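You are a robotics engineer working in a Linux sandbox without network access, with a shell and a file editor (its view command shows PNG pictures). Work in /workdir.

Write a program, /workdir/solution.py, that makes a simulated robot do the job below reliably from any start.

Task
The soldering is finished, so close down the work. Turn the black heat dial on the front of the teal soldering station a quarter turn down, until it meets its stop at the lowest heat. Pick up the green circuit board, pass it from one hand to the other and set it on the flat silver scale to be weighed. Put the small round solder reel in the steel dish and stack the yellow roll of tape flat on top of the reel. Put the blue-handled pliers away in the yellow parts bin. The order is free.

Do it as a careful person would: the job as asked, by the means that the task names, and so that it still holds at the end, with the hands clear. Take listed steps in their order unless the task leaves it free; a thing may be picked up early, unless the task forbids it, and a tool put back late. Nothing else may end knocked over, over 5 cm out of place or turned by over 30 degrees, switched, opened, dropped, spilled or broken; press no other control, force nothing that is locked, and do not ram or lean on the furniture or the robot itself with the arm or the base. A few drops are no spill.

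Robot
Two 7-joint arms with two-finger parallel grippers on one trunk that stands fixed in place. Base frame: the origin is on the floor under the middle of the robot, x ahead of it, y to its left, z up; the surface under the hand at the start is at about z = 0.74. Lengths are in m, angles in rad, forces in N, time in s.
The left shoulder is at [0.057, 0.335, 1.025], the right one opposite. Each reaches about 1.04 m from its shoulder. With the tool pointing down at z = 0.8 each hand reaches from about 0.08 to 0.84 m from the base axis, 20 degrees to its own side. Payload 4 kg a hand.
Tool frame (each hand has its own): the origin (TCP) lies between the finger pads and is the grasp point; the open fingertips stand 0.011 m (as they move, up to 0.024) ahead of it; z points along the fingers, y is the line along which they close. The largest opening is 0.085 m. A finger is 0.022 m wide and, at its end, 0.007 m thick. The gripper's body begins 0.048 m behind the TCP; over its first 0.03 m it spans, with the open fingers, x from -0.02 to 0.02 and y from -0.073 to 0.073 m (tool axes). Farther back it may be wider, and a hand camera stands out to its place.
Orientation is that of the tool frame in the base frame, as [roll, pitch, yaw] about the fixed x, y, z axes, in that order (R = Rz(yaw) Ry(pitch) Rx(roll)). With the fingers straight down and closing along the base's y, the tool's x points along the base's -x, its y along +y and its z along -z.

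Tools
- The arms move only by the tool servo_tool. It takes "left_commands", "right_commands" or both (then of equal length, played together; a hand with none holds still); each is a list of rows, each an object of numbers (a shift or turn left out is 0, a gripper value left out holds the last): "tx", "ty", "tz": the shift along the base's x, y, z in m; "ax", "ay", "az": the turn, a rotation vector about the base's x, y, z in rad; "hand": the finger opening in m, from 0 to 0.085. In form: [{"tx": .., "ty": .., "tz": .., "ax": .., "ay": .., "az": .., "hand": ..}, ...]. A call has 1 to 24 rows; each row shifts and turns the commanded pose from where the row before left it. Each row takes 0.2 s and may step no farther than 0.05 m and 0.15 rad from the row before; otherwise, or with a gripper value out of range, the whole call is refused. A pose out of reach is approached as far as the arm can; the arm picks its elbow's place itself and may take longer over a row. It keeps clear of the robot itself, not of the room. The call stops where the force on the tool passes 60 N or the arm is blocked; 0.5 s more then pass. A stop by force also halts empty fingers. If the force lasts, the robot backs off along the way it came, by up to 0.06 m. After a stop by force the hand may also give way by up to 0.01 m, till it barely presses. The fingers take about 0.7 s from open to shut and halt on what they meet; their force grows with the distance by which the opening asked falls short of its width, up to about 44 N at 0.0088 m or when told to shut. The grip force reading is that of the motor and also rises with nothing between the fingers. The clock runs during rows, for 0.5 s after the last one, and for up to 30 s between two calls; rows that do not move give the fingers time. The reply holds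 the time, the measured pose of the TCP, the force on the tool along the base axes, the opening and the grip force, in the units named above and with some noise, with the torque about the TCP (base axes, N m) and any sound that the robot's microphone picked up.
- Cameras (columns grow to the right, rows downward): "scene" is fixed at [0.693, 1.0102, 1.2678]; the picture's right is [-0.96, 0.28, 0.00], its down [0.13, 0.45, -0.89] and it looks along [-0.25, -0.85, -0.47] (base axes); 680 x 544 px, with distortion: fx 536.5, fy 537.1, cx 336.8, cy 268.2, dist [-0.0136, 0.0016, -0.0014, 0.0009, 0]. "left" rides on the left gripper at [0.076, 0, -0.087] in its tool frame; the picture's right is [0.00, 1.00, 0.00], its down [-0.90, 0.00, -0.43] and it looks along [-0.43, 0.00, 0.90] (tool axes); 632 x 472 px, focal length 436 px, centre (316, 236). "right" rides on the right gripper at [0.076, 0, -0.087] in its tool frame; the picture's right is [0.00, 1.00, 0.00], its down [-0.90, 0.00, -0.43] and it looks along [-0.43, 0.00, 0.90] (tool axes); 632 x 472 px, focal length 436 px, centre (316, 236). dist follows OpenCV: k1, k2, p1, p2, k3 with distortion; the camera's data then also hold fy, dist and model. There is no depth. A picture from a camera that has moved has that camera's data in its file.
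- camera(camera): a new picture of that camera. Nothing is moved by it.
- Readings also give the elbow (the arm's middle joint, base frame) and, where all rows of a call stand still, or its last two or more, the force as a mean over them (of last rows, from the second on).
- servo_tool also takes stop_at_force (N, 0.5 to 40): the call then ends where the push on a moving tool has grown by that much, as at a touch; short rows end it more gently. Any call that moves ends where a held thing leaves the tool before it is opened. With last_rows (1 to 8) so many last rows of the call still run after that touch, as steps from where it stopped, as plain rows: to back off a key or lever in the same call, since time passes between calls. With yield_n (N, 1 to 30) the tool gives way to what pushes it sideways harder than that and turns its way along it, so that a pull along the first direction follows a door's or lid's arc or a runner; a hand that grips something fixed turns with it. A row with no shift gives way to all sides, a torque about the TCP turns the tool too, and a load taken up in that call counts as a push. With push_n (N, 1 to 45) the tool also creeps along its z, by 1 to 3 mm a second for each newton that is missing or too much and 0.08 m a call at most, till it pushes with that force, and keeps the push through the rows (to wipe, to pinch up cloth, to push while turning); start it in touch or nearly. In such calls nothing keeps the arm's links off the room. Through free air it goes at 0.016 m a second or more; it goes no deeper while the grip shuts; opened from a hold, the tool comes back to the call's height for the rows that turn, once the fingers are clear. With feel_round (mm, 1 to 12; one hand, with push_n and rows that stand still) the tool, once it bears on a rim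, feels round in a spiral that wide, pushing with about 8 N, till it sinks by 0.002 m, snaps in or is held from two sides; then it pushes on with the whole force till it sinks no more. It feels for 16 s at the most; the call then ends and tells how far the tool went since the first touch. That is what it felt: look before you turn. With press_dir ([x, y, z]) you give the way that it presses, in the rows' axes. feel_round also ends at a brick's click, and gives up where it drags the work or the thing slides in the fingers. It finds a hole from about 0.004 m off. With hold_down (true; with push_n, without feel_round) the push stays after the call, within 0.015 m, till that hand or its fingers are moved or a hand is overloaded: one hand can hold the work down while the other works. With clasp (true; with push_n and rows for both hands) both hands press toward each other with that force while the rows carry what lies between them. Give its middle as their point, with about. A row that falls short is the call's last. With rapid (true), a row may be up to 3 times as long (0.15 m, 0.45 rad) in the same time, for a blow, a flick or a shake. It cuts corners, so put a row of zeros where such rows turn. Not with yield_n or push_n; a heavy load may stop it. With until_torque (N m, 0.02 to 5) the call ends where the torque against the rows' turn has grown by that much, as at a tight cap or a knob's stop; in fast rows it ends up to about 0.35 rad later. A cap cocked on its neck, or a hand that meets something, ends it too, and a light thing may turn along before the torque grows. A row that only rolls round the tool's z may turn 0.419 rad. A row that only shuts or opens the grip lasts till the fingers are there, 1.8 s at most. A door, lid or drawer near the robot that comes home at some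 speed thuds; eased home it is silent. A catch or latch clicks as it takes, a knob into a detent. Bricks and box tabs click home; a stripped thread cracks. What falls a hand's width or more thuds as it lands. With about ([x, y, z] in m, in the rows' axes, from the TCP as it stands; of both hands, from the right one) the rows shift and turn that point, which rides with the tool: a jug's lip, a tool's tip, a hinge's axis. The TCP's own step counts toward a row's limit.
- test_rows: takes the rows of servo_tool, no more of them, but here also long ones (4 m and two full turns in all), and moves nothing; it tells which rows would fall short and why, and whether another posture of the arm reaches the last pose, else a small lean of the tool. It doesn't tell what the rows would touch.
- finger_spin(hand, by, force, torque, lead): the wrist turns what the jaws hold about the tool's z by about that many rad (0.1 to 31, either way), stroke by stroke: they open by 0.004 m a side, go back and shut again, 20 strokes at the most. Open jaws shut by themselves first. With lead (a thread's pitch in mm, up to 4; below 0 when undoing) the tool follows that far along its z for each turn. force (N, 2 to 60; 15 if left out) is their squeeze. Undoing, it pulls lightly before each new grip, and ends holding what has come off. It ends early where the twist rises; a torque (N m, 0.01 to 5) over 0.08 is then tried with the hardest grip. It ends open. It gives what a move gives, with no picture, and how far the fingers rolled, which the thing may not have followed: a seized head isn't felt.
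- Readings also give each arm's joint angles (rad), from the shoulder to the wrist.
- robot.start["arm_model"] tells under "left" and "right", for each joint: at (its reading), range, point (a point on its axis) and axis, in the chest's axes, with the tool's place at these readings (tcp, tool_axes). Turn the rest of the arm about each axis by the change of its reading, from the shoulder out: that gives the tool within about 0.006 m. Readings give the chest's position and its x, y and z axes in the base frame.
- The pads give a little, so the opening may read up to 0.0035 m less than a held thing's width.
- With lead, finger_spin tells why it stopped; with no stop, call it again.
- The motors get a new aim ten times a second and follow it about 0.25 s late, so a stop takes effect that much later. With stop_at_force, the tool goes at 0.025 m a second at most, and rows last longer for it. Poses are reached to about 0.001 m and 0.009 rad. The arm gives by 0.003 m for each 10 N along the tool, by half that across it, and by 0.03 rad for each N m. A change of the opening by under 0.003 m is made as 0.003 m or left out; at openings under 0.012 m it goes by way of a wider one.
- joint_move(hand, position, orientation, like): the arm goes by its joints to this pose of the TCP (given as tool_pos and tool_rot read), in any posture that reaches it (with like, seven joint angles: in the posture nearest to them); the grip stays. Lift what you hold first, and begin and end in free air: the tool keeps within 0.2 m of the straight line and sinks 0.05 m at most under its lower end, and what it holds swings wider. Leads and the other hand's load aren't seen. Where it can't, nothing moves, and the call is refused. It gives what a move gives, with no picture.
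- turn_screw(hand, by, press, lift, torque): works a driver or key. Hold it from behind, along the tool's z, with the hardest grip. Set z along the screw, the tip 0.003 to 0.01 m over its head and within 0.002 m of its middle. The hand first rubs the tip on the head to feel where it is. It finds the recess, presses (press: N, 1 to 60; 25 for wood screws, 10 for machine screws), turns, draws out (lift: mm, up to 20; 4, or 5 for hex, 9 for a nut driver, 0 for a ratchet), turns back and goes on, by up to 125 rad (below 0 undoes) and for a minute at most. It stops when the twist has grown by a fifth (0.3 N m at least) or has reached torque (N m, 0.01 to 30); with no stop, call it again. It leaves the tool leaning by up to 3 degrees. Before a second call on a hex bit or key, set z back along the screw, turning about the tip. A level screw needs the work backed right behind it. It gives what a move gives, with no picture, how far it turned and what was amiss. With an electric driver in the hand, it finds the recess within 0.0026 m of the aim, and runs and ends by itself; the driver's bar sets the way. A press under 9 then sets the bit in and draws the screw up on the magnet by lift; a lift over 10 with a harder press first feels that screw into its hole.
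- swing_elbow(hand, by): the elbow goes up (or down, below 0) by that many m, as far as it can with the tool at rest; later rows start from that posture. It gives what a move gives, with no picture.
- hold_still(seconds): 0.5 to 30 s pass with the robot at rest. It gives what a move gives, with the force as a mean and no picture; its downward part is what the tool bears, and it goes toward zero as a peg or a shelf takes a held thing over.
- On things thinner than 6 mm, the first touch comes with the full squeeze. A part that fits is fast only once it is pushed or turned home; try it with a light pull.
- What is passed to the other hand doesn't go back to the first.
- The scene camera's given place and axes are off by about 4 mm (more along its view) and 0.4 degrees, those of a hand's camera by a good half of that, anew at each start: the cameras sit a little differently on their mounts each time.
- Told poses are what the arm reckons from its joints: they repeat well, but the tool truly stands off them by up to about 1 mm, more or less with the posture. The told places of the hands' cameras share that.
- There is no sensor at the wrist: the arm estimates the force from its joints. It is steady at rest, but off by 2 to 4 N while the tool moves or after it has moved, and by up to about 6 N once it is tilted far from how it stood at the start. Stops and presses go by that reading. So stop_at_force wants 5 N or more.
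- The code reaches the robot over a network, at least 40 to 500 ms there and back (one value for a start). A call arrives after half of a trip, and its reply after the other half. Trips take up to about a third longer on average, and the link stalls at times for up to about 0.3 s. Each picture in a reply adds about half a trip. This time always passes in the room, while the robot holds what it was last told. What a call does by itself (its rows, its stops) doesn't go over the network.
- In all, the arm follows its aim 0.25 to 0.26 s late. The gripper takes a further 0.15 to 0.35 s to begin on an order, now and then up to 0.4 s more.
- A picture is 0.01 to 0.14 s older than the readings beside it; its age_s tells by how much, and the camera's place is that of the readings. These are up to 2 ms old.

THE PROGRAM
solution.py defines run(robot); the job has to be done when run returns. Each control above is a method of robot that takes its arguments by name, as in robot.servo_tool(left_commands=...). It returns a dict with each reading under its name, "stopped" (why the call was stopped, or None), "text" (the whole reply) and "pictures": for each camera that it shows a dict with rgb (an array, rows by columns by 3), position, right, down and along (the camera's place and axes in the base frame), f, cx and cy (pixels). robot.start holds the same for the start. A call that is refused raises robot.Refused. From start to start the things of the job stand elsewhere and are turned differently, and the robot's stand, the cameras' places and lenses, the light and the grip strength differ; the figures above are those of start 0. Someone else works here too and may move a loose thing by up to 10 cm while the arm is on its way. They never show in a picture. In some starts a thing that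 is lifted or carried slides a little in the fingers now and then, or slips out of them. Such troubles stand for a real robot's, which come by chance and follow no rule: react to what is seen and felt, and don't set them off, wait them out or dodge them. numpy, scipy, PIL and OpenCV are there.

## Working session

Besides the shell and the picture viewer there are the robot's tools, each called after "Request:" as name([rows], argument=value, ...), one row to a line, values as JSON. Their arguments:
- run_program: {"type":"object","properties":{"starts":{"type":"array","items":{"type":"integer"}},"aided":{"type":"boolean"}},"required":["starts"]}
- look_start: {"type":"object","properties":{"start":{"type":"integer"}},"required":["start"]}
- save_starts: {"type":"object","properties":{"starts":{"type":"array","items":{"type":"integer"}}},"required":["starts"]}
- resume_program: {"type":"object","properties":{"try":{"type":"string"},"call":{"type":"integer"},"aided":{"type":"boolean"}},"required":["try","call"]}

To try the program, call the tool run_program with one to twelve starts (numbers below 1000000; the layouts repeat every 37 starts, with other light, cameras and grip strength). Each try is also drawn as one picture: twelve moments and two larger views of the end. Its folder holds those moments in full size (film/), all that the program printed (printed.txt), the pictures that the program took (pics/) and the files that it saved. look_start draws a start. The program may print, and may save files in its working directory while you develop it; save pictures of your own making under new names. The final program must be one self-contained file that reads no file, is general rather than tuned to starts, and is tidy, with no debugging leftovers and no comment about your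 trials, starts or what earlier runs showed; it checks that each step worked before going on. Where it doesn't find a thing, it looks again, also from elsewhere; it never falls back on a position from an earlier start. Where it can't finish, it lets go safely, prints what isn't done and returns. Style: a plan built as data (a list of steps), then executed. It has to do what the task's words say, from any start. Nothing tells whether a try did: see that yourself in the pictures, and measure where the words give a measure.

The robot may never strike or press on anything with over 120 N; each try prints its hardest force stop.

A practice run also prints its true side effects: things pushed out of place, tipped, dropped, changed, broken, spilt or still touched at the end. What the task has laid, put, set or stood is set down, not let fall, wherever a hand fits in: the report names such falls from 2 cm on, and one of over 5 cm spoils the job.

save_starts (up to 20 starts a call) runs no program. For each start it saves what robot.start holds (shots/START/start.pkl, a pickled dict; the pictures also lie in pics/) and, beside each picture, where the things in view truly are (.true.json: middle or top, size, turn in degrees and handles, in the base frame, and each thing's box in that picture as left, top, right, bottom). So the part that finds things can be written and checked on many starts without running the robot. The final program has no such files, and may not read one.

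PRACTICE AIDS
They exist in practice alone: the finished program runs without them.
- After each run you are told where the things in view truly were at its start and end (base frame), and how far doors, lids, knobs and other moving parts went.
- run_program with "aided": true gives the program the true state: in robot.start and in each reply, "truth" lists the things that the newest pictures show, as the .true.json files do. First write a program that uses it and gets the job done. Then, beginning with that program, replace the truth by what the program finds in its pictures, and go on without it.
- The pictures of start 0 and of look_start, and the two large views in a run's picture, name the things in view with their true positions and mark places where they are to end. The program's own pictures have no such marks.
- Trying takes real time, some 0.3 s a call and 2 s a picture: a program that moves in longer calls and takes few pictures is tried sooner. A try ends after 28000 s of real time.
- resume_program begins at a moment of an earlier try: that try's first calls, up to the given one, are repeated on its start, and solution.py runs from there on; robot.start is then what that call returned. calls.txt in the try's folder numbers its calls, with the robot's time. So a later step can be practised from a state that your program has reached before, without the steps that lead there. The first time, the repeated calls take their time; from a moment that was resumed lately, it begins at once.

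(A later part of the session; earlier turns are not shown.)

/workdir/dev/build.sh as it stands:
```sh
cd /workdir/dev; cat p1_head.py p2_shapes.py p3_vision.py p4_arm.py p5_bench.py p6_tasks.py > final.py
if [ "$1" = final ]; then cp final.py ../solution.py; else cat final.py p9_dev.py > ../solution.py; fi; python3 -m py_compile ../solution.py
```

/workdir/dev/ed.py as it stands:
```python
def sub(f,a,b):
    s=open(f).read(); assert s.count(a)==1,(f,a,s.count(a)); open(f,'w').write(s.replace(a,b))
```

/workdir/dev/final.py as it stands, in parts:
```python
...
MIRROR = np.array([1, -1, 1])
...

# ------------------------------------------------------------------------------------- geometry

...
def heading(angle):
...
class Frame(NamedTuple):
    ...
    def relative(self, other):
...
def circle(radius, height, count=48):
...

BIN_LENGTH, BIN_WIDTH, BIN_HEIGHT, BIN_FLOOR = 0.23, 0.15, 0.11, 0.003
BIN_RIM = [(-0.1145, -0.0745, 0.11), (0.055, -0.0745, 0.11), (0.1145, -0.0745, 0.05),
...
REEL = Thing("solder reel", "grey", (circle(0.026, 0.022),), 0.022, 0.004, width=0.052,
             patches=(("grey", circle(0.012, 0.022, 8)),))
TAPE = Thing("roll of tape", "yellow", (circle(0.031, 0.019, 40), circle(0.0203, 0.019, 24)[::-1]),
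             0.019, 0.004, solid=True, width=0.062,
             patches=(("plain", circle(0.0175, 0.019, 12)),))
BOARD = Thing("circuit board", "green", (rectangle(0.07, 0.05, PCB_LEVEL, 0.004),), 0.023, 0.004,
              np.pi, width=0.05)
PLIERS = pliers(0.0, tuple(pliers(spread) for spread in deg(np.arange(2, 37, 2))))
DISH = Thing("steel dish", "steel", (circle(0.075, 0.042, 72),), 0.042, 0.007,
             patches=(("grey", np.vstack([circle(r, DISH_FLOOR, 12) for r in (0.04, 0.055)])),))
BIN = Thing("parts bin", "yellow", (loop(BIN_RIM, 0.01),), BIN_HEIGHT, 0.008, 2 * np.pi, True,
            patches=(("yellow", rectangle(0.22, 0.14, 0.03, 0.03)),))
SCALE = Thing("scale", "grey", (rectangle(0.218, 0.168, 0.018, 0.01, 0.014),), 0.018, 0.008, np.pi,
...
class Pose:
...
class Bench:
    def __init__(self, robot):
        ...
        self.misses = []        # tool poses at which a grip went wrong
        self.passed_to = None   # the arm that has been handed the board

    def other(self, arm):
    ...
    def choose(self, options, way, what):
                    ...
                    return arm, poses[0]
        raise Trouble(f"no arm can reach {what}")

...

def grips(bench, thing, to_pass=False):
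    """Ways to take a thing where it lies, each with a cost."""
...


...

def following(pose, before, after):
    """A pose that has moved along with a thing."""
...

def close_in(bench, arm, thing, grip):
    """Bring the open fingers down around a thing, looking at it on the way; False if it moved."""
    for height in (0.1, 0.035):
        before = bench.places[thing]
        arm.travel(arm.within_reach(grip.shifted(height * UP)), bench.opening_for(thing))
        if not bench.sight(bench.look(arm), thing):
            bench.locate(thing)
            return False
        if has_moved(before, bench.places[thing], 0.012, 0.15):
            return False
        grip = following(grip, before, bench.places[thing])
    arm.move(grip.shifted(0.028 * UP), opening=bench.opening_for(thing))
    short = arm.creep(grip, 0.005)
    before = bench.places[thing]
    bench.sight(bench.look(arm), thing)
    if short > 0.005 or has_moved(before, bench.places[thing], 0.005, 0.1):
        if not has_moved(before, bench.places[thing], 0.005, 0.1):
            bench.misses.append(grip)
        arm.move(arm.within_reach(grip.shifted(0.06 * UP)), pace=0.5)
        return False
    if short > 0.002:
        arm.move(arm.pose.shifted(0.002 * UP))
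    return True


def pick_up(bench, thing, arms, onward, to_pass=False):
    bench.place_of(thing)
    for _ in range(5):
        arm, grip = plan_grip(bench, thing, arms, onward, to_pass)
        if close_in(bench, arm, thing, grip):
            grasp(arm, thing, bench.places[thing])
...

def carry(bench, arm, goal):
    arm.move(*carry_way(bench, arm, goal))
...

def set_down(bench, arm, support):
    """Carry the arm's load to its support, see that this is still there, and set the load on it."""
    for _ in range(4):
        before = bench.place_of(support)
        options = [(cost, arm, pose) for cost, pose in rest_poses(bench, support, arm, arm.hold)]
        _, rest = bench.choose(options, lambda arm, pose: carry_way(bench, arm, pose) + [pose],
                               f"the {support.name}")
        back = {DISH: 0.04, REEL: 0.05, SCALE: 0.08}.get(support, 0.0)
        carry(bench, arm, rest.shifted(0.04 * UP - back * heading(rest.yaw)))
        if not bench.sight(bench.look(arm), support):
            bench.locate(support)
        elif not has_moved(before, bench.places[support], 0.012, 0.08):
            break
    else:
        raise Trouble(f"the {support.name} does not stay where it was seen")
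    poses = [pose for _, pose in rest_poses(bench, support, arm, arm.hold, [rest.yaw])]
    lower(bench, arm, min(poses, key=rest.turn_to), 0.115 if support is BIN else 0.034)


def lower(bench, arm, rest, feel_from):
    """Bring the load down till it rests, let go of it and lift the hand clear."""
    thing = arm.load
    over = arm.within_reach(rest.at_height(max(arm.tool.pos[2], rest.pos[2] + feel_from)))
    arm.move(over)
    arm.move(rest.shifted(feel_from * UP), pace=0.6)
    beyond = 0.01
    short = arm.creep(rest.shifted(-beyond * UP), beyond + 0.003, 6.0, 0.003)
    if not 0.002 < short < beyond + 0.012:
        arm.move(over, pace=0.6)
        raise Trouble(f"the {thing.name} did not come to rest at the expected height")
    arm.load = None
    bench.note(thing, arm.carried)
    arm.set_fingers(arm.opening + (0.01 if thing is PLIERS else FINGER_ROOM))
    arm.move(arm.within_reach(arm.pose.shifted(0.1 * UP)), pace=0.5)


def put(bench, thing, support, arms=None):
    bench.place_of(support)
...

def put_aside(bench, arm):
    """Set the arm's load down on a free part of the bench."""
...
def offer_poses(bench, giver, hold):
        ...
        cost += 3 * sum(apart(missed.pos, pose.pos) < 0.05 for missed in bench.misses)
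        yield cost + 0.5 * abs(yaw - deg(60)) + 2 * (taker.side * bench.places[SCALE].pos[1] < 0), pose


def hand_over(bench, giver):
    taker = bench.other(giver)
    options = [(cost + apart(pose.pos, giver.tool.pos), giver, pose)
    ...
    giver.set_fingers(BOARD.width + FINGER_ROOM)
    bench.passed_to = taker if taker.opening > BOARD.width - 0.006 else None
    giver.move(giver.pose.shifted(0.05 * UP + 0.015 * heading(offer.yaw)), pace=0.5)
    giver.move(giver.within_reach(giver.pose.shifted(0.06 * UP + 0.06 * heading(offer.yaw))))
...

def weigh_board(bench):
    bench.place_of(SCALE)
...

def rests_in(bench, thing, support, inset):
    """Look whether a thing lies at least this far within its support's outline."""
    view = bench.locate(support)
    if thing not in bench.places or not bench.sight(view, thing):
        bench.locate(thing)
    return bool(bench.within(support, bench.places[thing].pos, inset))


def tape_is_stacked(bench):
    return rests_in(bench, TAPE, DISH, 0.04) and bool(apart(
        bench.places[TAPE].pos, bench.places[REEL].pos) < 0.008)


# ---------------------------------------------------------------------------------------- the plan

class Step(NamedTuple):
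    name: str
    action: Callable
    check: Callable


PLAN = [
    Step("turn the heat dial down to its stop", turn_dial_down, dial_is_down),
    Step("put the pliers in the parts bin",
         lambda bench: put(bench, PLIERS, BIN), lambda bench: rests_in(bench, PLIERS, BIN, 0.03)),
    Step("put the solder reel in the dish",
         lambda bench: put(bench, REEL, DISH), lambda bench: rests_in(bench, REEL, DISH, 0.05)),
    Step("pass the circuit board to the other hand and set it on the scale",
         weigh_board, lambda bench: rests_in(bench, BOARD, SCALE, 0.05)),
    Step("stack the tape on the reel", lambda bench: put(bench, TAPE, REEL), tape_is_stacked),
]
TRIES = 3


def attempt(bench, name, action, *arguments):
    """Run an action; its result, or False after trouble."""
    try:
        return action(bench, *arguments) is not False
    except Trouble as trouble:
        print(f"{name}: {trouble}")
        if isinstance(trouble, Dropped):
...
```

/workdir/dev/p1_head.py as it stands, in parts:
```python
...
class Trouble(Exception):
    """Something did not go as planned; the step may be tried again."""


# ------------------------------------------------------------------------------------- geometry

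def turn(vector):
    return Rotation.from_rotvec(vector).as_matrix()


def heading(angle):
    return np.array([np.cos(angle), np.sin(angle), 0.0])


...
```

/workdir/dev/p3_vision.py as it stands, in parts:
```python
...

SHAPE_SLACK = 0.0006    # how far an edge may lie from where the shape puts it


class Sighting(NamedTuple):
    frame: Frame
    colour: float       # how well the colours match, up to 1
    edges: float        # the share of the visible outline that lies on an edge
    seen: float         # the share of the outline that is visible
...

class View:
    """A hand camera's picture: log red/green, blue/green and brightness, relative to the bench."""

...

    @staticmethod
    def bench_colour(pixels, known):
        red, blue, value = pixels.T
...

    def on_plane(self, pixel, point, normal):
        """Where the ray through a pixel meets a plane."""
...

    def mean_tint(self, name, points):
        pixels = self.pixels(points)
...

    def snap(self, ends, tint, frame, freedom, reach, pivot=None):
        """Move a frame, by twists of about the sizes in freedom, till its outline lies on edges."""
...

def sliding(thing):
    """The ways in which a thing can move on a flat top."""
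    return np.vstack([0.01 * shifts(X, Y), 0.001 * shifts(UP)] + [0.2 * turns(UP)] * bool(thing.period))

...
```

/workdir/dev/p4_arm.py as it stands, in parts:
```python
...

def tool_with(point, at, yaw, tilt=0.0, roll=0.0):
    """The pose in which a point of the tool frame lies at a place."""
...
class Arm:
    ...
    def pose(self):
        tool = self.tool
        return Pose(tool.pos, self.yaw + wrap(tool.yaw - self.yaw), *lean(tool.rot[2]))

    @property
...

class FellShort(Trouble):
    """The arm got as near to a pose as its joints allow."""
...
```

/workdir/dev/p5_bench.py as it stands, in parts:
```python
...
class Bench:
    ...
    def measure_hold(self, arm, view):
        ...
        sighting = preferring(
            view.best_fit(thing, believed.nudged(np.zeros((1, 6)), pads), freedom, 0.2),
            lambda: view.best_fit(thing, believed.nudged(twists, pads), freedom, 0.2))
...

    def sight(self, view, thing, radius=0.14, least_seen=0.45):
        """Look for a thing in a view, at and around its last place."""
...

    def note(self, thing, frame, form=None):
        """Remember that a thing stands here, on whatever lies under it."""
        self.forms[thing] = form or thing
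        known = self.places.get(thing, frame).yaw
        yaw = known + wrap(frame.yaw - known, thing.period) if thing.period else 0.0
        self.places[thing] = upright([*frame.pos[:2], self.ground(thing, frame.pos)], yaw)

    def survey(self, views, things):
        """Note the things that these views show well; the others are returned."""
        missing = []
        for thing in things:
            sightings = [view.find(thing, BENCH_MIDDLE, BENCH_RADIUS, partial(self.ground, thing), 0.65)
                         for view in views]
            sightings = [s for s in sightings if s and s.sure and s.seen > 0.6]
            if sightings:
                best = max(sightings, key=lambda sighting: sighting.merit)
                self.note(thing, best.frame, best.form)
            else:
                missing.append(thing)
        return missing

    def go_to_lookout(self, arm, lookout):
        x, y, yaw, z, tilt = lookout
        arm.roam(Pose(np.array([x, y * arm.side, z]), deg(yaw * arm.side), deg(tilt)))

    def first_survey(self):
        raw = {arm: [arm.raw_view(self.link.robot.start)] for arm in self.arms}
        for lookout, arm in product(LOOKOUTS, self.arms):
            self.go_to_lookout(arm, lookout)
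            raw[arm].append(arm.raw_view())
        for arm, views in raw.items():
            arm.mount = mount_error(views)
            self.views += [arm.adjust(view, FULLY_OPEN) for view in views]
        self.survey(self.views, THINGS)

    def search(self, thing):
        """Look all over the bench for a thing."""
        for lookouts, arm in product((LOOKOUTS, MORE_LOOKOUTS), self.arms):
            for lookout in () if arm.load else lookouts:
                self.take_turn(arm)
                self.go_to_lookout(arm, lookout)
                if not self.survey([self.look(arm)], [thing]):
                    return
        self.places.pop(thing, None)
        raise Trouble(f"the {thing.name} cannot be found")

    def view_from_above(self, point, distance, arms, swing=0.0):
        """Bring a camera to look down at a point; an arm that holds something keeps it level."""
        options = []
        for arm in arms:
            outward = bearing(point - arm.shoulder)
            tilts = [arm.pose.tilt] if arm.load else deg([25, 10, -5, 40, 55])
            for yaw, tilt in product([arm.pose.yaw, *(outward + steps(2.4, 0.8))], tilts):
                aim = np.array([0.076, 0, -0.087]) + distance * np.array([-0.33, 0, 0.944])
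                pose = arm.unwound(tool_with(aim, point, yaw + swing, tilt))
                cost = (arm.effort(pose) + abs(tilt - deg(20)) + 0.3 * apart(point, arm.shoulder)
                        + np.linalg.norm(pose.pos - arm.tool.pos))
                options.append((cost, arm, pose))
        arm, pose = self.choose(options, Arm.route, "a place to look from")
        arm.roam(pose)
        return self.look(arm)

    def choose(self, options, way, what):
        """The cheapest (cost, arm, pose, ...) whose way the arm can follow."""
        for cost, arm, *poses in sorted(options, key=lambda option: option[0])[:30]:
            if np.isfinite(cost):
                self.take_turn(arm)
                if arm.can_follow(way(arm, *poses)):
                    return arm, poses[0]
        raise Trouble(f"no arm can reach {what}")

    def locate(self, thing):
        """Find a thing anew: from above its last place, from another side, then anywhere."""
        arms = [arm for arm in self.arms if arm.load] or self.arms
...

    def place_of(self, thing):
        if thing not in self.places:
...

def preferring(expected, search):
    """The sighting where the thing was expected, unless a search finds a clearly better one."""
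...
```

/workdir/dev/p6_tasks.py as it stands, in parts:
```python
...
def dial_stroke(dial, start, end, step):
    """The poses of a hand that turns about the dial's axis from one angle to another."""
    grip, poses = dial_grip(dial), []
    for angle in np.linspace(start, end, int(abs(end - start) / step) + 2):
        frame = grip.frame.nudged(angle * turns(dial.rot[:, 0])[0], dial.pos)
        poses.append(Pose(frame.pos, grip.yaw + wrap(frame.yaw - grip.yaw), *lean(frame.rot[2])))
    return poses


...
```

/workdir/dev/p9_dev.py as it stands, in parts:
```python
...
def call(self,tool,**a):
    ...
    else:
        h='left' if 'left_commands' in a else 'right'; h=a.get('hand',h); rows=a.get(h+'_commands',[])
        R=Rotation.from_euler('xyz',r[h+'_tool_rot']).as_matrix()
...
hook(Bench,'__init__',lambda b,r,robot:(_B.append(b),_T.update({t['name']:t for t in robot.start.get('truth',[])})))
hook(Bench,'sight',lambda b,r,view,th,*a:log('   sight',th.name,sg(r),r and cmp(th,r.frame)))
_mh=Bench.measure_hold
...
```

```bash
cd /workdir/dev; mkdir -p old; cp p[1-6]*.py old/; python3 - <<'E'
from ed import sub
s=open('p3_vision.py').read()
def cut(s,a,b):
    i=s.index(a); j=s.index(b,i); return s[:i]+s[j:], s[i:j]
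s,_=cut(s,'    def on_plane(','    @staticmethod\n    def read(')
s,_=cut(s,'    def snap(','def sliding(')
s=s.replace('SHAPE_SLACK = 0.0006    # how far an edge may lie from where the shape puts it\n\n\n','').replace('}\n\n\nclass Sighting','}\n\n\nclass Sighting')
finder='''class Finder:
    """Fits shapes to what one or more pictures show."""
    slack = 0.0006      # how far an edge may lie from where the shape puts it

    def snap(self, ends, tint, frame, freedom, reach):
        """Move a frame, by twists of about the sizes in freedom, till its outline lies on edges."""
        middles = ends.mean(1)
        pivot = frame.place(middles).mean(0)
        slack = max(1.0, self.slack * self.magnification(frame.place(middles)))
        amount, identity = np.zeros(len(freedom)), np.eye(len(freedom))
        for width in np.maximum([reach, reach, reach / 2, 0, 0], 1.5 + 1.5 * slack):
            outline = frame.nudged(amount @ freedom, pivot).place(ends)
            middle, normal, offset, weight, clear = self.edge_offsets(outline, tint, width)
            probes = frame.nudged((amount + 0.01 * identity) @ freedom, pivot)
            slope = 100 * ((self.pixels(probes.place(middles)) - middle) * normal).sum(-1).T
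            step = np.zeros(len(freedom))
            for scale in (width, width / 2, width / 4, width / 4):
                trust = weight / (1 + ((offset - slope @ step) / scale) ** 2) ** 2 / 4
                step = np.linalg.solve(slope.T * trust @ slope + identity,
                                       slope.T * trust @ offset - amount)
            amount += step
        fitting = weight * ramp(abs(offset - slope @ step), 2 * slack, slack)
        return frame.nudged(amount @ freedom, pivot), fitting.sum() / (clear.sum() + 1)

    def scores(self, thing, frames, least_seen):
        """A quick rating of many candidate frames, by colour alone."""
        scores = [np.zeros(0)]
        for start in range(0, len(frames.pos), 4000):
            match, seen = self.colour_match(thing, frames.pick(slice(start, start + 4000)), 2)
            scores.append(match * (seen >= least_seen) * (0.7 + 0.3 * seen))
        return np.concatenate(scores)

    def fits(self, thing, frames, freedom, least_seen):
        """A few distinct candidates with a good rating, snapped to the edges."""
        scores, sightings = self.scores(thing, frames, least_seen), []
        while len(sightings) < 4 and scores.max(initial=0) > 0.1:
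            rough = frames.pick(scores.argmax())
            near = np.linalg.norm(frames.pos - rough.pos, axis=1) < 2 * thing.margin
            scores[near & (abs(frames.rot - rough.rot).max((1, 2)) <= 0.3)] = 0
            reach = np.clip(thing.margin * self.magnification(rough.pos[None]), 4, 14)
            frame, edges = self.snap(thing.ends, thing.tint, rough, freedom, reach)
            match, seen = self.colour_match(thing, frame)
            sightings.append(Sighting(frame, float(match), float(edges), float(seen), thing))
        return sightings

    def best_fit(self, thing, frames, freedom, least_seen):
        """The best sighting, in any of the thing's forms; None if no candidate is in view."""
        sightings = []
        for form in (thing, *thing.forms):
            if not any(sighting.beyond_doubt for sighting in sightings):
                sightings += self.fits(form, frames, freedom, least_seen)
        return best_of(sightings)

    def candidates(self, thing, spots):
        """Upright frames, at every turn, on those spots that show some of the thing's colour."""
        probes = circle(0.6 * thing.radius, thing.edge[:, 2].mean(), 9)
        if thing is PLIERS:
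            probes = circle(0.045, 0.008, 36)
        share = self.visible_tint(thing.tint, spots[:, None] + probes)
        spots = spots[share > {PLIERS: 0.04, TAPE: 0.1}.get(thing, 0.3)]
        count = max(1, int(thing.period * thing.radius / (1.6 * thing.margin)))
        rots = turn(np.outer(np.arange(count) * thing.period / count, UP))
        return Frame(np.repeat(spots, count, 0), np.tile(rots, (len(spots), 1, 1)))

    def find(self, thing, near, radius, ground, least_seen):
        """Look for an upright thing around a place; ground gives the level of spots."""
        spots = spots_around(near, radius, thing.margin * (1.25 if thing.period else 0.9), [BENCH])
        spots[:, 2] = ground(spots)
        return self.best_fit(thing, self.candidates(thing, spots), sliding(thing), least_seen)

    def find_tumbled(self, thing, near, radius, least_seen):
        """Look for a thing that may lie aslant or on top of others, narrowing down by rounds."""
        levels = BENCH + np.arange(0, 0.12 if thing is PLIERS else 0.06, 0.012)
        rough = self.candidates(thing, spots_around(near, radius, 2 * thing.margin, levels))
        scatter = np.random.default_rng(0).normal(size=(4, 60, 60, 6)) * TUMBLING.sum(0)
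        sightings = []
        for form in (thing, *thing.forms[3::5]):
            frames = rough
            for twists in scatter * np.array([1, 1, 0.5, 0.25])[:, None, None, None]:
                best = np.argsort(-self.scores(form, frames, least_seen))[:len(twists)]
                if not len(best):
                    return None
                batches = [frame.nudged(twist, frame.place(form.edge).mean(0))
                           for frame, twist in zip(map(frames.pick, best), twists)]
                frames = Frame(*map(np.concatenate, zip(*batches)))
            sightings += self.fits(form, frames, TUMBLING, least_seen)
        best = best_of(sightings)
        return best and self.best_fit(thing, best.frame.pick(None), TUMBLING, least_seen)


'''
s=s.replace('class View:\n',finder+'class View(Finder):\n')
s=s.replace('''    @staticmethod
    def read(''','''    def magnification(self, points):
        """Pixels to the metre at these points."""
        return self.focal[0] / np.median(np.linalg.norm(points - self.camera.pos, axis=1))

    @staticmethod
    def read(''')
s=s.replace('''    def mean_tint(self''','''    def visible_tint(self, name, points):
        return self.read(self.tint(name) * self.clear, self.pixels(points)).mean(-1)

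    def mean_tint(self''')
s=s.replace('''def sliding(thing):''','''
class Stereo(Finder):
    """Views from different sides, used as one; together they tell height and slant."""
    slack = 0.001

    def __init__(self, views):
        self.views = views

    def pixels(self, points):
        return np.concatenate([view.pixels(points) for view in self.views], -2)

    def magnification(self, points):
        return np.mean([view.magnification(points) for view in self.views])

    def visible_tint(self, name, points):
        return np.min([view.visible_tint(name, points) for view in self.views], 0)

    def colour_match(self, thing, frames, stride=1):
        match, seen = zip(*(view.colour_match(thing, frames, stride) for view in self.views))
        return np.mean(match, 0), np.min(seen, 0)

    def edge_offsets(self, ends, tint, reach):
        parts = zip(*(view.edge_offsets(ends, tint, reach) for view in self.views))
        return [np.concatenate(part) for part in parts]


def best_of(sightings):
    return max(filter(None, sightings), key=lambda sighting: sighting.merit, default=None)


def preferring(expected, search):
    """The sighting that was expected, unless a search finds a clearly better one."""
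    other = None if expected and expected.beyond_doubt else search()
    expected = expected if expected and expected.plausible else None
    if other and other.sure and (not expected or other.merit > expected.merit + 0.08):
        return other
    return expected


def spots_around(middle, radius, spacing, levels):
    span = steps(radius, spacing)
    spots = box(middle[0] + span, middle[1] + span, levels)
    return spots[apart(spots, middle) <= radius]


def sliding(thing):''')
s=s.replace('''}


class Sighting''','''}
TUMBLING = np.vstack([0.005 * shifts(X, Y, UP), 0.25 * turns(X, Y), 0.15 * turns(UP)])


class Sighting''')
s=s.replace('''    return np.vstack([0.01 * shifts(X, Y), 0.001 * shifts(UP)] + [0.2 * turns(UP)] * bool(thing.period))''','''    ways = [0.01 * shifts(X, Y), 0.001 * shifts(UP)]
    return np.vstack(ways + [0.2 * turns(UP)] if thing.period else ways)''')
open('p3_vision.py','w').write(s)

# ---- arm
sub('p4_arm.py','''def tool_with(''','''def pose_of(frame, yaw=0.0):
    """The pose of a tool frame, counting whole turns so as to come nearest to this yaw."""
    return Pose(frame.pos, yaw + wrap(frame.yaw - yaw), *lean(frame.rot[2]))


def tool_with(''')
sub('p4_arm.py','''        tool = self.tool
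        return Pose(tool.pos, self.yaw + wrap(tool.yaw - self.yaw), *lean(tool.rot[2]))
''','''        return pose_of(self.tool, self.yaw)
''')
s=open('p4_arm.py').read()
i=s.index('class FellShort'); s=s[:i].rstrip('\n')+'\n\n\n'; open('p4_arm.py','w').write(s)
sub('p1_head.py','''the step may be tried again."""
''','''the step may be tried again."""


class FellShort(Trouble):
    """An arm got only as near to a pose as its joints allow."""


class Dropped(Trouble):
    def __init__(self, thing, where):
        super().__init__(f"the {thing.name} slipped out of the fingers")
        self.thing, self.where = thing, where
''')
sub('p6_tasks.py','''    grip, poses = dial_grip(dial), []
    for angle in np.linspace(start, end, int(abs(end - start) / step) + 2):
        frame = grip.frame.nudged(angle * turns(dial.rot[:, 0])[0], dial.pos)
        poses.append(Pose(frame.pos, grip.yaw + wrap(frame.yaw - grip.yaw), *lean(frame.rot[2])))
    return poses
''','''    grip, axis = dial_grip(dial), turns(dial.rot[:, 0])[0]
    return [pose_of(grip.frame.nudged(angle * axis, dial.pos), grip.yaw)
            for angle in np.linspace(start, end, int(abs(end - start) / step) + 2)]
''')

# ---- bench
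s=open('p5_bench.py').read()
s=s[:s.index('def preferring(')]
s,_=cut(s,'    def sight(','    def go_to_lookout(')
s=s.replace('    def go_to_lookout(','''    def note(self, thing, frame, form=None):
        """Remember where a thing is; unless it clearly does not, it stands on what is under it."""
        self.forms[thing] = form or thing
        known = self.places.get(thing, frame).yaw
        yaw = known + wrap(frame.yaw - known, thing.period) if thing.period else 0.0
        standing = upright([*frame.pos[:2], self.ground(thing, frame.pos)], yaw)
        tumbled = frame.slant > deg(8) or abs(frame.pos[2] - standing.pos[2]) > 0.007
        self.places[thing] = frame if thing.width and tumbled else standing

    def lies_flat(self, thing):
        frame = self.places[thing]
        return frame.slant < deg(8) and abs(frame.pos[2] - self.ground(thing, frame.pos)) < 0.007

    def sight(self, view, thing, radius=0.14):
        """Look for a thing in a view, at and around its last place."""
        known = self.places[thing]
        sighting = preferring(
            view.best_fit(thing, known.pick(None), sliding(thing), 0.18),
            lambda: view.find(thing, known.pos, radius, partial(self.ground, thing), 0.45))
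        if isinstance(view, Stereo):
            sighting = preferring(sighting, lambda: view.find_tumbled(thing, known.pos, radius, 0.45))
        if sighting:
            self.note(thing, sighting.frame, sighting.form)
        return sighting

    def scan(self, views, thing):
        """The best sighting of a thing anywhere on the bench; it is noted if it is sure."""
        ground = partial(self.ground, thing)
        sightings = [view.find(thing, BENCH_MIDDLE, BENCH_RADIUS, ground, 0.65) for view in views]
        best = best_of(s for s in sightings if s and s.sure and s.seen > 0.6)
        if best:
            self.note(thing, best.frame, best.form)
        return best or best_of(sightings)

    def go_to_lookout(''')
s=s.replace("        self.survey(self.views, THINGS)\n","        for thing in THINGS:\n            self.scan(self.views, thing)\n")
s,_=cut(s,'    def search(','    def choose(')
s=s.replace('    def choose(','''    def search(self, thing):
        """Look all over the bench for a thing, and then closely at what might be it."""
        hints = []
        self.places.pop(thing, None)
        for lookouts in (LOOKOUTS, MORE_LOOKOUTS):
            for arm, lookout in product([arm for arm in self.arms if not arm.load], lookouts):
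                self.take_turn(arm)
                self.go_to_lookout(arm, lookout)
                hints.append(self.scan([self.look(arm)], thing))
                if thing in self.places:
                    return
            for _ in range(2):
                hint = best_of(hints)
                if hint:
                    self.note(thing, hint.frame)
                    if self.examine(thing):
                        return
                    del self.places[thing]
                    hints = [h for h in hints if h and apart(h.frame.pos, hint.frame.pos) > 0.06]
        raise Trouble(f"the {thing.name} cannot be found")

    def view_from_above(self, point, distance, best_tilt, swing):
        """Bring a camera to look down at a point; an arm that holds something keeps it level."""
        aim = np.array([0.076, 0, -0.087]) + distance * np.array([-0.33, 0, 0.944])
        options = []
        for arm in [arm for arm in self.arms if arm.load] or self.arms:
            yaws = [arm.pose.yaw + swing, *(bearing(point - arm.shoulder) + steps(2.4, 0.8))]
            tilts = [arm.pose.tilt] if arm.load else deg([20, 5, -10, 35, 50])
            for yaw, tilt in product(yaws, tilts):
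                pose = arm.unwound(tool_with(aim, point, yaw, tilt))
                cost = (arm.strain(pose) + 0.2 * abs(pose.yaw - yaws[0]) + 2 * abs(tilt - best_tilt)
                        + 0.3 * apart(point, arm.shoulder) + np.linalg.norm(pose.pos - arm.tool.pos))
                options.append((cost, arm, pose))
        arm, pose = self.choose(options, Arm.route, "a place to look from")
        arm.roam(pose)
        return self.look(arm)

    def choose(''')
s,_=cut(s,'    def locate(','    def place_of(')
s=s.replace('    def place_of(','''    def examine(self, thing):
        """Look for a thing from two sides of its last place; whether it is thereabouts."""
        place, views = self.places[thing].pos, []
        for distance, tilt, swing in ((0.25, deg(20), 0.0), (0.29, deg(-10), 0.8)):
            views.append(self.view_from_above(place, distance + thing.radius, tilt, swing))
            if not thing.width and self.sight(views[-1], thing, 0.2):
                return True
        if not thing.width:
            return False
        for support in (SCALE, DISH, BIN):
            if self.within(support, place, -0.03):
                self.sight(views[0], support)
        return any(self.sight(view, thing, 0.2) for view in (Stereo(views), *views[::-1]))

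    def locate(self, thing):
        if thing not in self.places or not self.examine(thing):
            self.search(thing)

    def place_of(''')
s=s.replace("believed.nudged(np.zeros((1, 6)), pads)","believed.pick(None)")
open('p5_bench.py','w').write(s.rstrip('\n')+'\n\n\n')
E
grep -n "survey" p*.py
```

```text
p5_bench.py:6:# Places from which a hand surveys the bench: x, y and yaw toward the arm's own side, z, tilt
p5_bench.py:156:    def first_survey(self):
p6_tasks.py:496:    attempt(bench, "look over the bench", Bench.first_survey)
p9_dev.py:53:hook(Bench,'survey',lambda b,r,views,things:[log('   survey',t.name,'MISSING' if t in r else cmp(t,b.places[t])) for t in things])
```

```bash
cd /workdir/dev; python3 - <<'E'
from ed import sub
def cut(s,a,b,new):
    i=s.index(a); j=s.index(b,i) if b else len(s); return s[:i]+new+s[j:]
s=open('p6_tasks.py').read()
s=cut(s,'def grips(','def following(','''def grips(bench, thing, to_pass):
    """Ways to take a thing where it lies, each with a cost."""
    frame = bench.places[thing]
    if thing is BOARD:
        sides = [(end, GIVER_GRIP * to_pass * heading(end)) for end in (0, np.pi)]
        leans = product(deg([0, -10, -20, -30] + [15, 30] * (not to_pass)), deg([0, -4, 4]))
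    elif thing is PLIERS:
        sides = [(end, PLIERS_GRIP * X) for end in (0, np.pi)]
        leans = product(deg([0, -8, 8, -16, 16]), deg([0, -5, 5]))
    else:
        sides = [(yaw, np.zeros(3)) for yaw in deg(np.arange(0, 360, 15))]
        leans = product(deg([0, -12, 12, -24, 24]), [0.0])
    fingers = np.vstack(finger_parts(bench.opening_for(thing)))
    for (yaw, spot), (tilt, roll) in product(sides, leans):
        tool = frame.carry(grip_pose(thing, spot, yaw, tilt, roll).frame)
        lift = max(0.0, BENCH + 0.001 - tool.place(fingers)[:, 2].min())
        pose = pose_of(tool).shifted(lift * UP)
        yield 3 * abs(tilt) + abs(pose.tilt) + 20 * abs(roll) + 5 * abs(pose.roll) + 200 * lift, pose


def crowding(bench, thing, poses):
    """For each grip, how much the hand would be in the way of other things."""
    opening = bench.opening_for(thing)
    hand, tip = hand_points(opening), tip_reach(opening)
    across = steps(0.013, 0.0065)
    pads = box(across, opening / 2 + np.array([0.002, 0.007, 0.012, 0.017]), tip - np.r_[0.004, 0.016])
    links = box(across, opening / 2 + np.array([0.022, 0.034]), (tip - 0.036,))
    probes = np.vstack([pads, links, pads * MIRROR, links * MIRROR])
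    place = bench.places[thing].pos
    ignored = [thing] + [under for under in (SCALE, REEL) if bench.within(under, place)]
    for pose in poses:
        points = pose.frame.place(hand)
        room = bench.clearance(points[points[:, 2] > place[2] + 0.008], ignored, hollow=True)
        misses = sum(apart(missed.pos, pose.pos) < 0.015 and abs(wrap(missed.yaw - pose.yaw)) < 0.4
                     for missed in bench.misses)
        cost = 8 * bench.clutter(pose.frame.place(probes)).mean() + 3 * misses
        yield cost + 12 * ramp(room, 0.012, -0.004) ** 2 if room > -0.006 else np.inf


def plan_grip(bench, thing, arms, onward, to_pass):
    """The best arm and grip. onward(arm, hold) lists (cost, pose) for where the thing goes next."""
    options, goals = [], {}
    for (cost, pose), arm in product(list(grips(bench, thing, to_pass)), arms):
        pose = arm.unwound(pose)
        cost += arm.effort(pose) + apart(pose.pos, arm.shoulder)
        if np.isfinite(cost + arm.strain(pose.shifted(0.05 * UP))):
            options.append([cost, arm, pose])
    options = sorted(options, key=lambda option: option[0])[:120]
    for option, crowd in zip(options, crowding(bench, thing, [pose for *_, pose in options])):
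        _, arm, grip = option
        hold = grip.frame.relative(bench.places[thing])
        key = arm, *np.round(hold.rot if thing.period else hold.rot[:, 2], 2).flat
        if key not in goals:
            goals[key] = min(onward(arm, hold), key=lambda choice: choice[0])
        option[0] += crowd + goals[key][0]
        option.append(goals[key][1])

    def way(arm, grip, goal):
        return arm.route(grip) + [arm.within_reach(pose.shifted(0.05 * UP)) for pose in (grip, goal)]
    return bench.choose(options, way, f"the {thing.name}")


''')
s=cut(s,'def close_in(','def pick_up(','''def close_in(bench, arm, thing, grip):
    """Bring the open fingers down around a thing, looking at it on the way; whether they are."""
    upward = bench.places[thing].rot[:, 2]
    for height in (0.1, 0.035):
        before = bench.places[thing]
        above = grip.shifted(0.035 * upward + (height - 0.035) * UP)
        arm.travel(arm.within_reach(above), bench.opening_for(thing))
        if not bench.sight(bench.look(arm), thing):
            bench.locate(thing)
            return False
        if has_moved(before, bench.places[thing], 0.012, 0.15):
            return False
        grip = following(grip, before, bench.places[thing])
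    arm.move(grip.shifted(0.028 * upward), opening=bench.opening_for(thing))
    short = arm.creep(grip, 0.005)
    before = bench.places[thing]
    bench.sight(bench.look(arm), thing)
    moved = has_moved(before, bench.places[thing], 0.005, 0.1)
    if moved or short > (0.005 if bench.lies_flat(thing) else 0.009):
        arm.move(arm.within_reach(grip.shifted(0.06 * upward)), pace=0.5)
        if not moved:
            bench.misses.append(grip)
            bench.locate(thing)
        return False
    if short > 0.002:
        arm.move(arm.pose.shifted(0.002 * upward))
    return True


''')
s=cut(s,'def set_down(','def put(','''def set_down(bench, arm, support):
    """Carry the arm's load to its support, see that this is still there, and set the load on it."""
    for _ in range(4):
        before = bench.place_of(support)
        options = [(cost, arm, pose) for cost, pose in rest_poses(bench, support, arm, arm.hold)]
        _, rest = bench.choose(options, partial(way_to_rest, bench), f"the {support.name}")
        back = {DISH: 0.04, REEL: 0.05, SCALE: 0.08}.get(support, 0.0)
        carry(bench, arm, rest.shifted(0.04 * UP - back * heading(rest.yaw)))
        if not bench.sight(bench.look(arm), support):
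            bench.locate(support)
            bench.take_turn(arm)
            carry(bench, arm, rest.shifted(0.04 * UP))
        if not has_moved(before, bench.places[support], 0.012, 0.08):
            break
    else:
        raise Trouble(f"the {support.name} does not stay where it was seen")
    poses = [pose for _, pose in rest_poses(bench, support, arm, arm.hold, [rest.yaw])]
    lower(bench, arm, min(poses, key=rest.turn_to), 0.115 if support is BIN else 0.034)


def lower(bench, arm, rest, feel_from, early=0.012):
    """Bring the load down till it rests, at most so much early; let go and lift the hand clear."""
    thing, beyond = arm.load, 0.01
    over = arm.within_reach(rest.at_height(max(arm.tool.pos[2], rest.pos[2] + feel_from)))
    arm.move(over)
    arm.move(rest.shifted(feel_from * UP), pace=0.6)
    short = arm.creep(rest.shifted(-beyond * UP), beyond + 0.003, 6.0, 0.003)
    if not 0.002 < short < beyond + early:
        arm.move(over, pace=0.6)
        raise Trouble(f"the {thing.name} did not come to rest at the expected height")
    arm.load = None
    bench.note(thing, arm.carried)
    arm.set_fingers(arm.opening + (0.01 if thing is PLIERS else FINGER_ROOM))
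    arm.move(arm.within_reach(arm.pose.shifted(0.1 * UP)), pace=0.5)


''')
s=s.replace('''def carry(bench, arm, goal):''','''def way_to_rest(bench, arm, rest):
    return carry_way(bench, arm, rest) + [rest]


def carry(bench, arm, goal):''')
s=cut(s,'def put_aside(','# ---------------------------------------','''def bench_poses(bench, arm, hold, thing, middle):
    """Ways to set a held thing on a free part of the bench near a place, each with a cost."""
    spots = box(np.arange(0.3, 0.72, 0.03), np.arange(-0.45, 0.46, 0.03), (BENCH,))
    spots = spots[np.argsort(apart(spots, middle))[:150]]
    costs = 4 * free_spots(bench, spots, max(thing.radius + 0.015, 0.06)) + 3 * apart(spots, middle)
    for best, spin in product(np.argsort(costs)[:25], steps(1.6, 0.8)):
        pose = holding_at(arm, hold, spots[best], bearing(spots[best] - arm.shoulder) + spin)
        yield costs[best] + arm.effort(pose), pose


def put_aside(bench, arm, middle=None):
    """Set the arm's load down on the bench, by default near to where the hand is."""
    poses = bench_poses(bench, arm, arm.hold, arm.load, arm.tool.pos if middle is None else middle)
    options = [(cost, arm, pose) for cost, pose in poses]
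    _, rest = bench.choose(options, partial(way_to_rest, bench), "a free spot")
    carry(bench, arm, rest)
    lower(bench, arm, rest, 0.045, early=0.04)


''')
s=s.replace("        yield cost + 0.5 * abs(yaw - deg(60)) + 2 * (taker.side * bench.places[SCALE].pos[1] < 0), pose","        yield cost + 0.5 * abs(yaw - deg(60)), pose")
s=s.replace('''def hand_over(bench, giver):''','''def hand_over(bench, giver):
    """The taking hand comes in aslant, looks at the board and grips it before the other lets go."""''')
s=cut(s,'def weigh_board(','# ---------------------------------------','''def fetch_board(bench, giver):
    """Pick the board up to pass it; if it lies out of reach, the other hand brings it nearer."""
    pick = partial(pick_up, bench, BOARD, [giver], partial(offer_poses, bench), to_pass=True)
    try:
        pick()
    except OutOfReach:
        onward = partial(bench_poses, bench, thing=BOARD, middle=BENCH_MIDDLE)
        put_aside(bench, pick_up(bench, BOARD, bench.arms, onward), BENCH_MIDDLE)
        pick()


def weigh_board(bench):
    """The board is passed to the hand on the scale's side, which sets it down."""
    taker = bench.left if bench.place_of(SCALE).pos[1] > 0 else bench.right
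    if not bench.board_passed:
        if taker.load:
            put_aside(bench, taker, BENCH_MIDDLE)
        if not bench.holder(BOARD):
            fetch_board(bench, bench.other(taker))
        hand_over(bench, bench.other(taker))
    put(bench, BOARD, SCALE, [taker])


''')
s=s.replace("    bench.passed_to = taker if taker.opening > BOARD.width - 0.006 else None\n","    bench.board_passed = taker.opening > BOARD.width - 0.006\n")
s=cut(s,'def rests_in(',None,'''def rests_in(bench, thing, support, inset):
    """Look whether a thing lies at least this far within its support's outline."""
    bench.locate(support)
    bench.locate(thing)
    return bool(bench.within(support, bench.places[thing].pos, inset))


def pliers_are_in_bin(bench):
    return rests_in(bench, PLIERS, BIN, 0.02) and bench.places[PLIERS].pos[2] < BENCH + 0.04


def board_is_on_scale(bench):
    return bench.board_passed and rests_in(bench, BOARD, SCALE, 0.05) and bench.lies_flat(BOARD)


def tape_covers_reel(bench):
    """Whether the tape was last seen lying flat and squarely on the reel."""
    return (TAPE in bench.places and bench.within(REEL, bench.places[TAPE].pos, REEL.radius - 0.007)
            and bench.lies_flat(TAPE))


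def tape_is_stacked(bench):
    return rests_in(bench, TAPE, DISH, 0.035) and tape_covers_reel(bench)


def reel_is_in_dish(bench):
    if tape_covers_reel(bench) and tape_is_stacked(bench):
        return True
    return rests_in(bench, REEL, DISH, 0.048) and bench.lies_flat(REEL)


# -------------------------------------------------------------------------------------- the plan

class Step(NamedTuple):
    name: str
    action: Callable    # both take the bench
    check: Callable


PLAN = [
    Step("turn the heat dial down to its stop", turn_dial_down, dial_is_down),
    Step("put the pliers in the parts bin", partial(put, thing=PLIERS, support=BIN),
         pliers_are_in_bin),
    Step("put the solder reel in the dish", partial(put, thing=REEL, support=DISH), reel_is_in_dish),
    Step("pass the circuit board to the other hand and set it on the scale", weigh_board,
         board_is_on_scale),
    Step("stack the tape on the reel", partial(put, thing=TAPE, support=REEL), tape_is_stacked),
]
TRIES = 6


def attempt(bench, name, action):
    """Run an action or a check; False if it says no or meets trouble, which is printed."""
    try:
        result = action(bench)
    except Trouble as trouble:
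        print(f"{name}: {trouble}")
        if isinstance(trouble, Dropped):
            bench.note(trouble.thing, upright([*trouble.where[:2], BENCH]))
            attempt(bench, name, partial(Bench.locate, thing=trouble.thing))
        return False
    return result is None or bool(result)


def free_hands(bench):
    for arm in bench.arms:
        if arm.load:
            put_aside(bench, arm)


def park_hands(bench):
    for arm in bench.arms:
        arm.park()


def carry_out(bench, step):
    """Whether the step got done. After every second failure a held thing is put down."""
    for tried in range(TRIES):
        if attempt(bench, step.name, step.action) and attempt(bench, step.name, step.check):
            return True
        if tried % 2:
            attempt(bench, step.name, free_hands)
    return False


def run(robot):
    bench = Bench(robot)
    attempt(bench, "look over the bench", Bench.first_survey)
    for step in PLAN:
        carry_out(bench, step)
    undone = [step.name for step in PLAN
              if not (attempt(bench, step.name, step.check) or carry_out(bench, step))]
    attempt(bench, "free the hands", free_hands)
    attempt(bench, "clear the hands", park_hands)
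    print("Not done: " + "; ".join(undone) if undone else "All steps are done.")
''')
open('p6_tasks.py','w').write(s)
sub('p5_bench.py',"        self.passed_to = None   # the arm that has been handed the board\n","        self.board_passed = False\n")
sub('p5_bench.py','''        raise Trouble(f"no arm can reach {what}")''','''        raise OutOfReach(f"no arm can reach {what}")''')
sub('p1_head.py','''class FellShort(Trouble):
    """An arm got only as near to a pose as its joints allow."""
''','''class OutOfReach(Trouble):
    """An arm cannot get to a pose."""
''')
s=open('p4_arm.py').read().replace('FellShort','OutOfReach'); open('p4_arm.py','w').write(s)
sub('p2_shapes.py',"BIN_LENGTH, BIN_WIDTH, BIN_HEIGHT, BIN_FLOOR = 0.23, 0.15, 0.11, 0.003","BIN_HEIGHT, BIN_FLOOR = 0.11, 0.003")
# dev tail
s=open('p9_dev.py').read()
i=s.index("hook(Bench,'sight'"); j=s.index("_mh=")
s=s[:i]+'''_si=Bench.sight
def si(b,view,th,*a):
    k=b.places[th]; t0=time.process_time(); r=_si(b,view,th,*a)
    log('   sight'+'2'*isinstance(view,Stereo),th.name,sg(r),r and cmp(th,r.frame),'MOVED' if r and apart(k.pos,r.frame.pos)>0.012 else '','TUMBLED' if r and th.width and not b.lies_flat(th) else '',f'{time.process_time()-t0:.0f}s'); return r
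Bench.sight=si
_pg=plan_grip
def plan_grip(b,th,*a):
    arm,g=_pg(b,th,*a); pts=g.frame.place(hand_points(b.opening_for(th)))
    log('   grip',th.name,arm.name,np.degrees([g.yaw,g.tilt,g.roll]),'room',round(1000*b.clearance(pts[pts[:,2]>b.places[th].pos[2]+0.008],[th],True)),'crowd',np.round(list(crowding(b,th,[g])),1)); return arm,g
'''+s[j:]
i=s.index("hook(Bench,'survey'"); j=s.index("_rd=")
s=s[:i]+"hook(Bench,'scan',lambda b,r,views,t:log('   scan',t.name,sg(r),cmp(t,b.places[t]) if t in b.places else 'MISSING'))\n"+s[j:]
open('p9_dev.py','w').write(s)
E
sh build.sh; awk 'length>100' final.py | wc -l
```

```text
14
```

```bash
cd /workdir/dev; python3 - <<'E'
from ed import sub
sub('p6_tasks.py','''    action: Callable    # both take the bench
    check: Callable
''','''    action: Callable            # these three take the bench
    check: Callable
    ready: Callable = None      # what has to hold before the step can begin
''')
sub('p6_tasks.py','''partial(put, thing=TAPE, support=REEL), tape_is_stacked),''','''partial(put, thing=TAPE, support=REEL), tape_is_stacked,
         ready=reel_was_in_dish),''')
sub('p6_tasks.py','''def reel_is_in_dish(bench):''','''def reel_was_in_dish(bench):
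    return REEL in bench.places and bench.within(DISH, bench.places[REEL].pos)


def reel_is_in_dish(bench):''')
sub('p6_tasks.py','''    for tried in range(TRIES):
''','''    if step.ready and not step.ready(bench):
        return False
    for tried in range(TRIES):
''')
E
cat > x2.py <<'E'

def stage(b,thing,spot,yaw=None,arms=None,height=None):
    """dev: let a thing fall at a spot"""
    def go(b):
        arm=b.holder(thing) or pick_up(b,thing,arms or b.arms,lambda arm,hold:[(arm.strain(p),p) for p in [holding_at(arm,hold,spot,bearing(spot-arm.shoulder) if yaw is None else yaw+e) for e in (0,np.pi)]])
        ps=[holding_at(arm,arm.hold,spot,bearing(spot-arm.shoulder) if yaw is None else yaw+e) for e in (0,np.pi)]
        carry(b,arm,min(ps,key=arm.effort))
        where=arm.carried.pos; arm.load=None; arm.set_fingers(0.085); b.link.call('hold_still',seconds=1)
        log('=== STAGED',thing.name,np.round(where,3)); raise Dropped(thing,where)
    attempt(b,'stage',go)
    t=_T.get(NAMES[thing]); print('staged',thing.name,t and (np.round(t['centre'],3).tolist(),t.get('tilt')),'believed',thing in b.places and (np.round(b.places[thing].pos,3).tolist(),round(np.degrees(b.places[thing].slant))))
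def _run(robot):
    b=Bench(robot); b.first_survey()
    for f in SCEN: f(b)
    park_hands(b)
def step(k): return lambda b: print('  ->',PLAN[k].name[:24],carry_out(b,PLAN[k]))
def at(sup,r,ang): return lambda b: b.places[sup].place(r*heading(deg(ang))[None])[0]
def drop(thing,where,**k): return lambda b: stage(b,thing,where(b),**k)
E
cat > sc1.py <<'E'
SCEN=[drop(REEL,at(DISH,0.052,40)),step(2),drop(TAPE,at(DISH,0.03,100)),step(4),drop(TAPE,at(DISH,0.042,200)),step(4),drop(TAPE,at(DISH,0.058,300)),step(4)]
E
sh build.sh; cat final.py p9_dev.py x2.py sc1.py > ../solution.py; sed -i "s/rows=a.get(h+'_commands',\[\])/rows=a.get(h+'_commands',[])/" p9_dev.py
```

```text
(no output)
```

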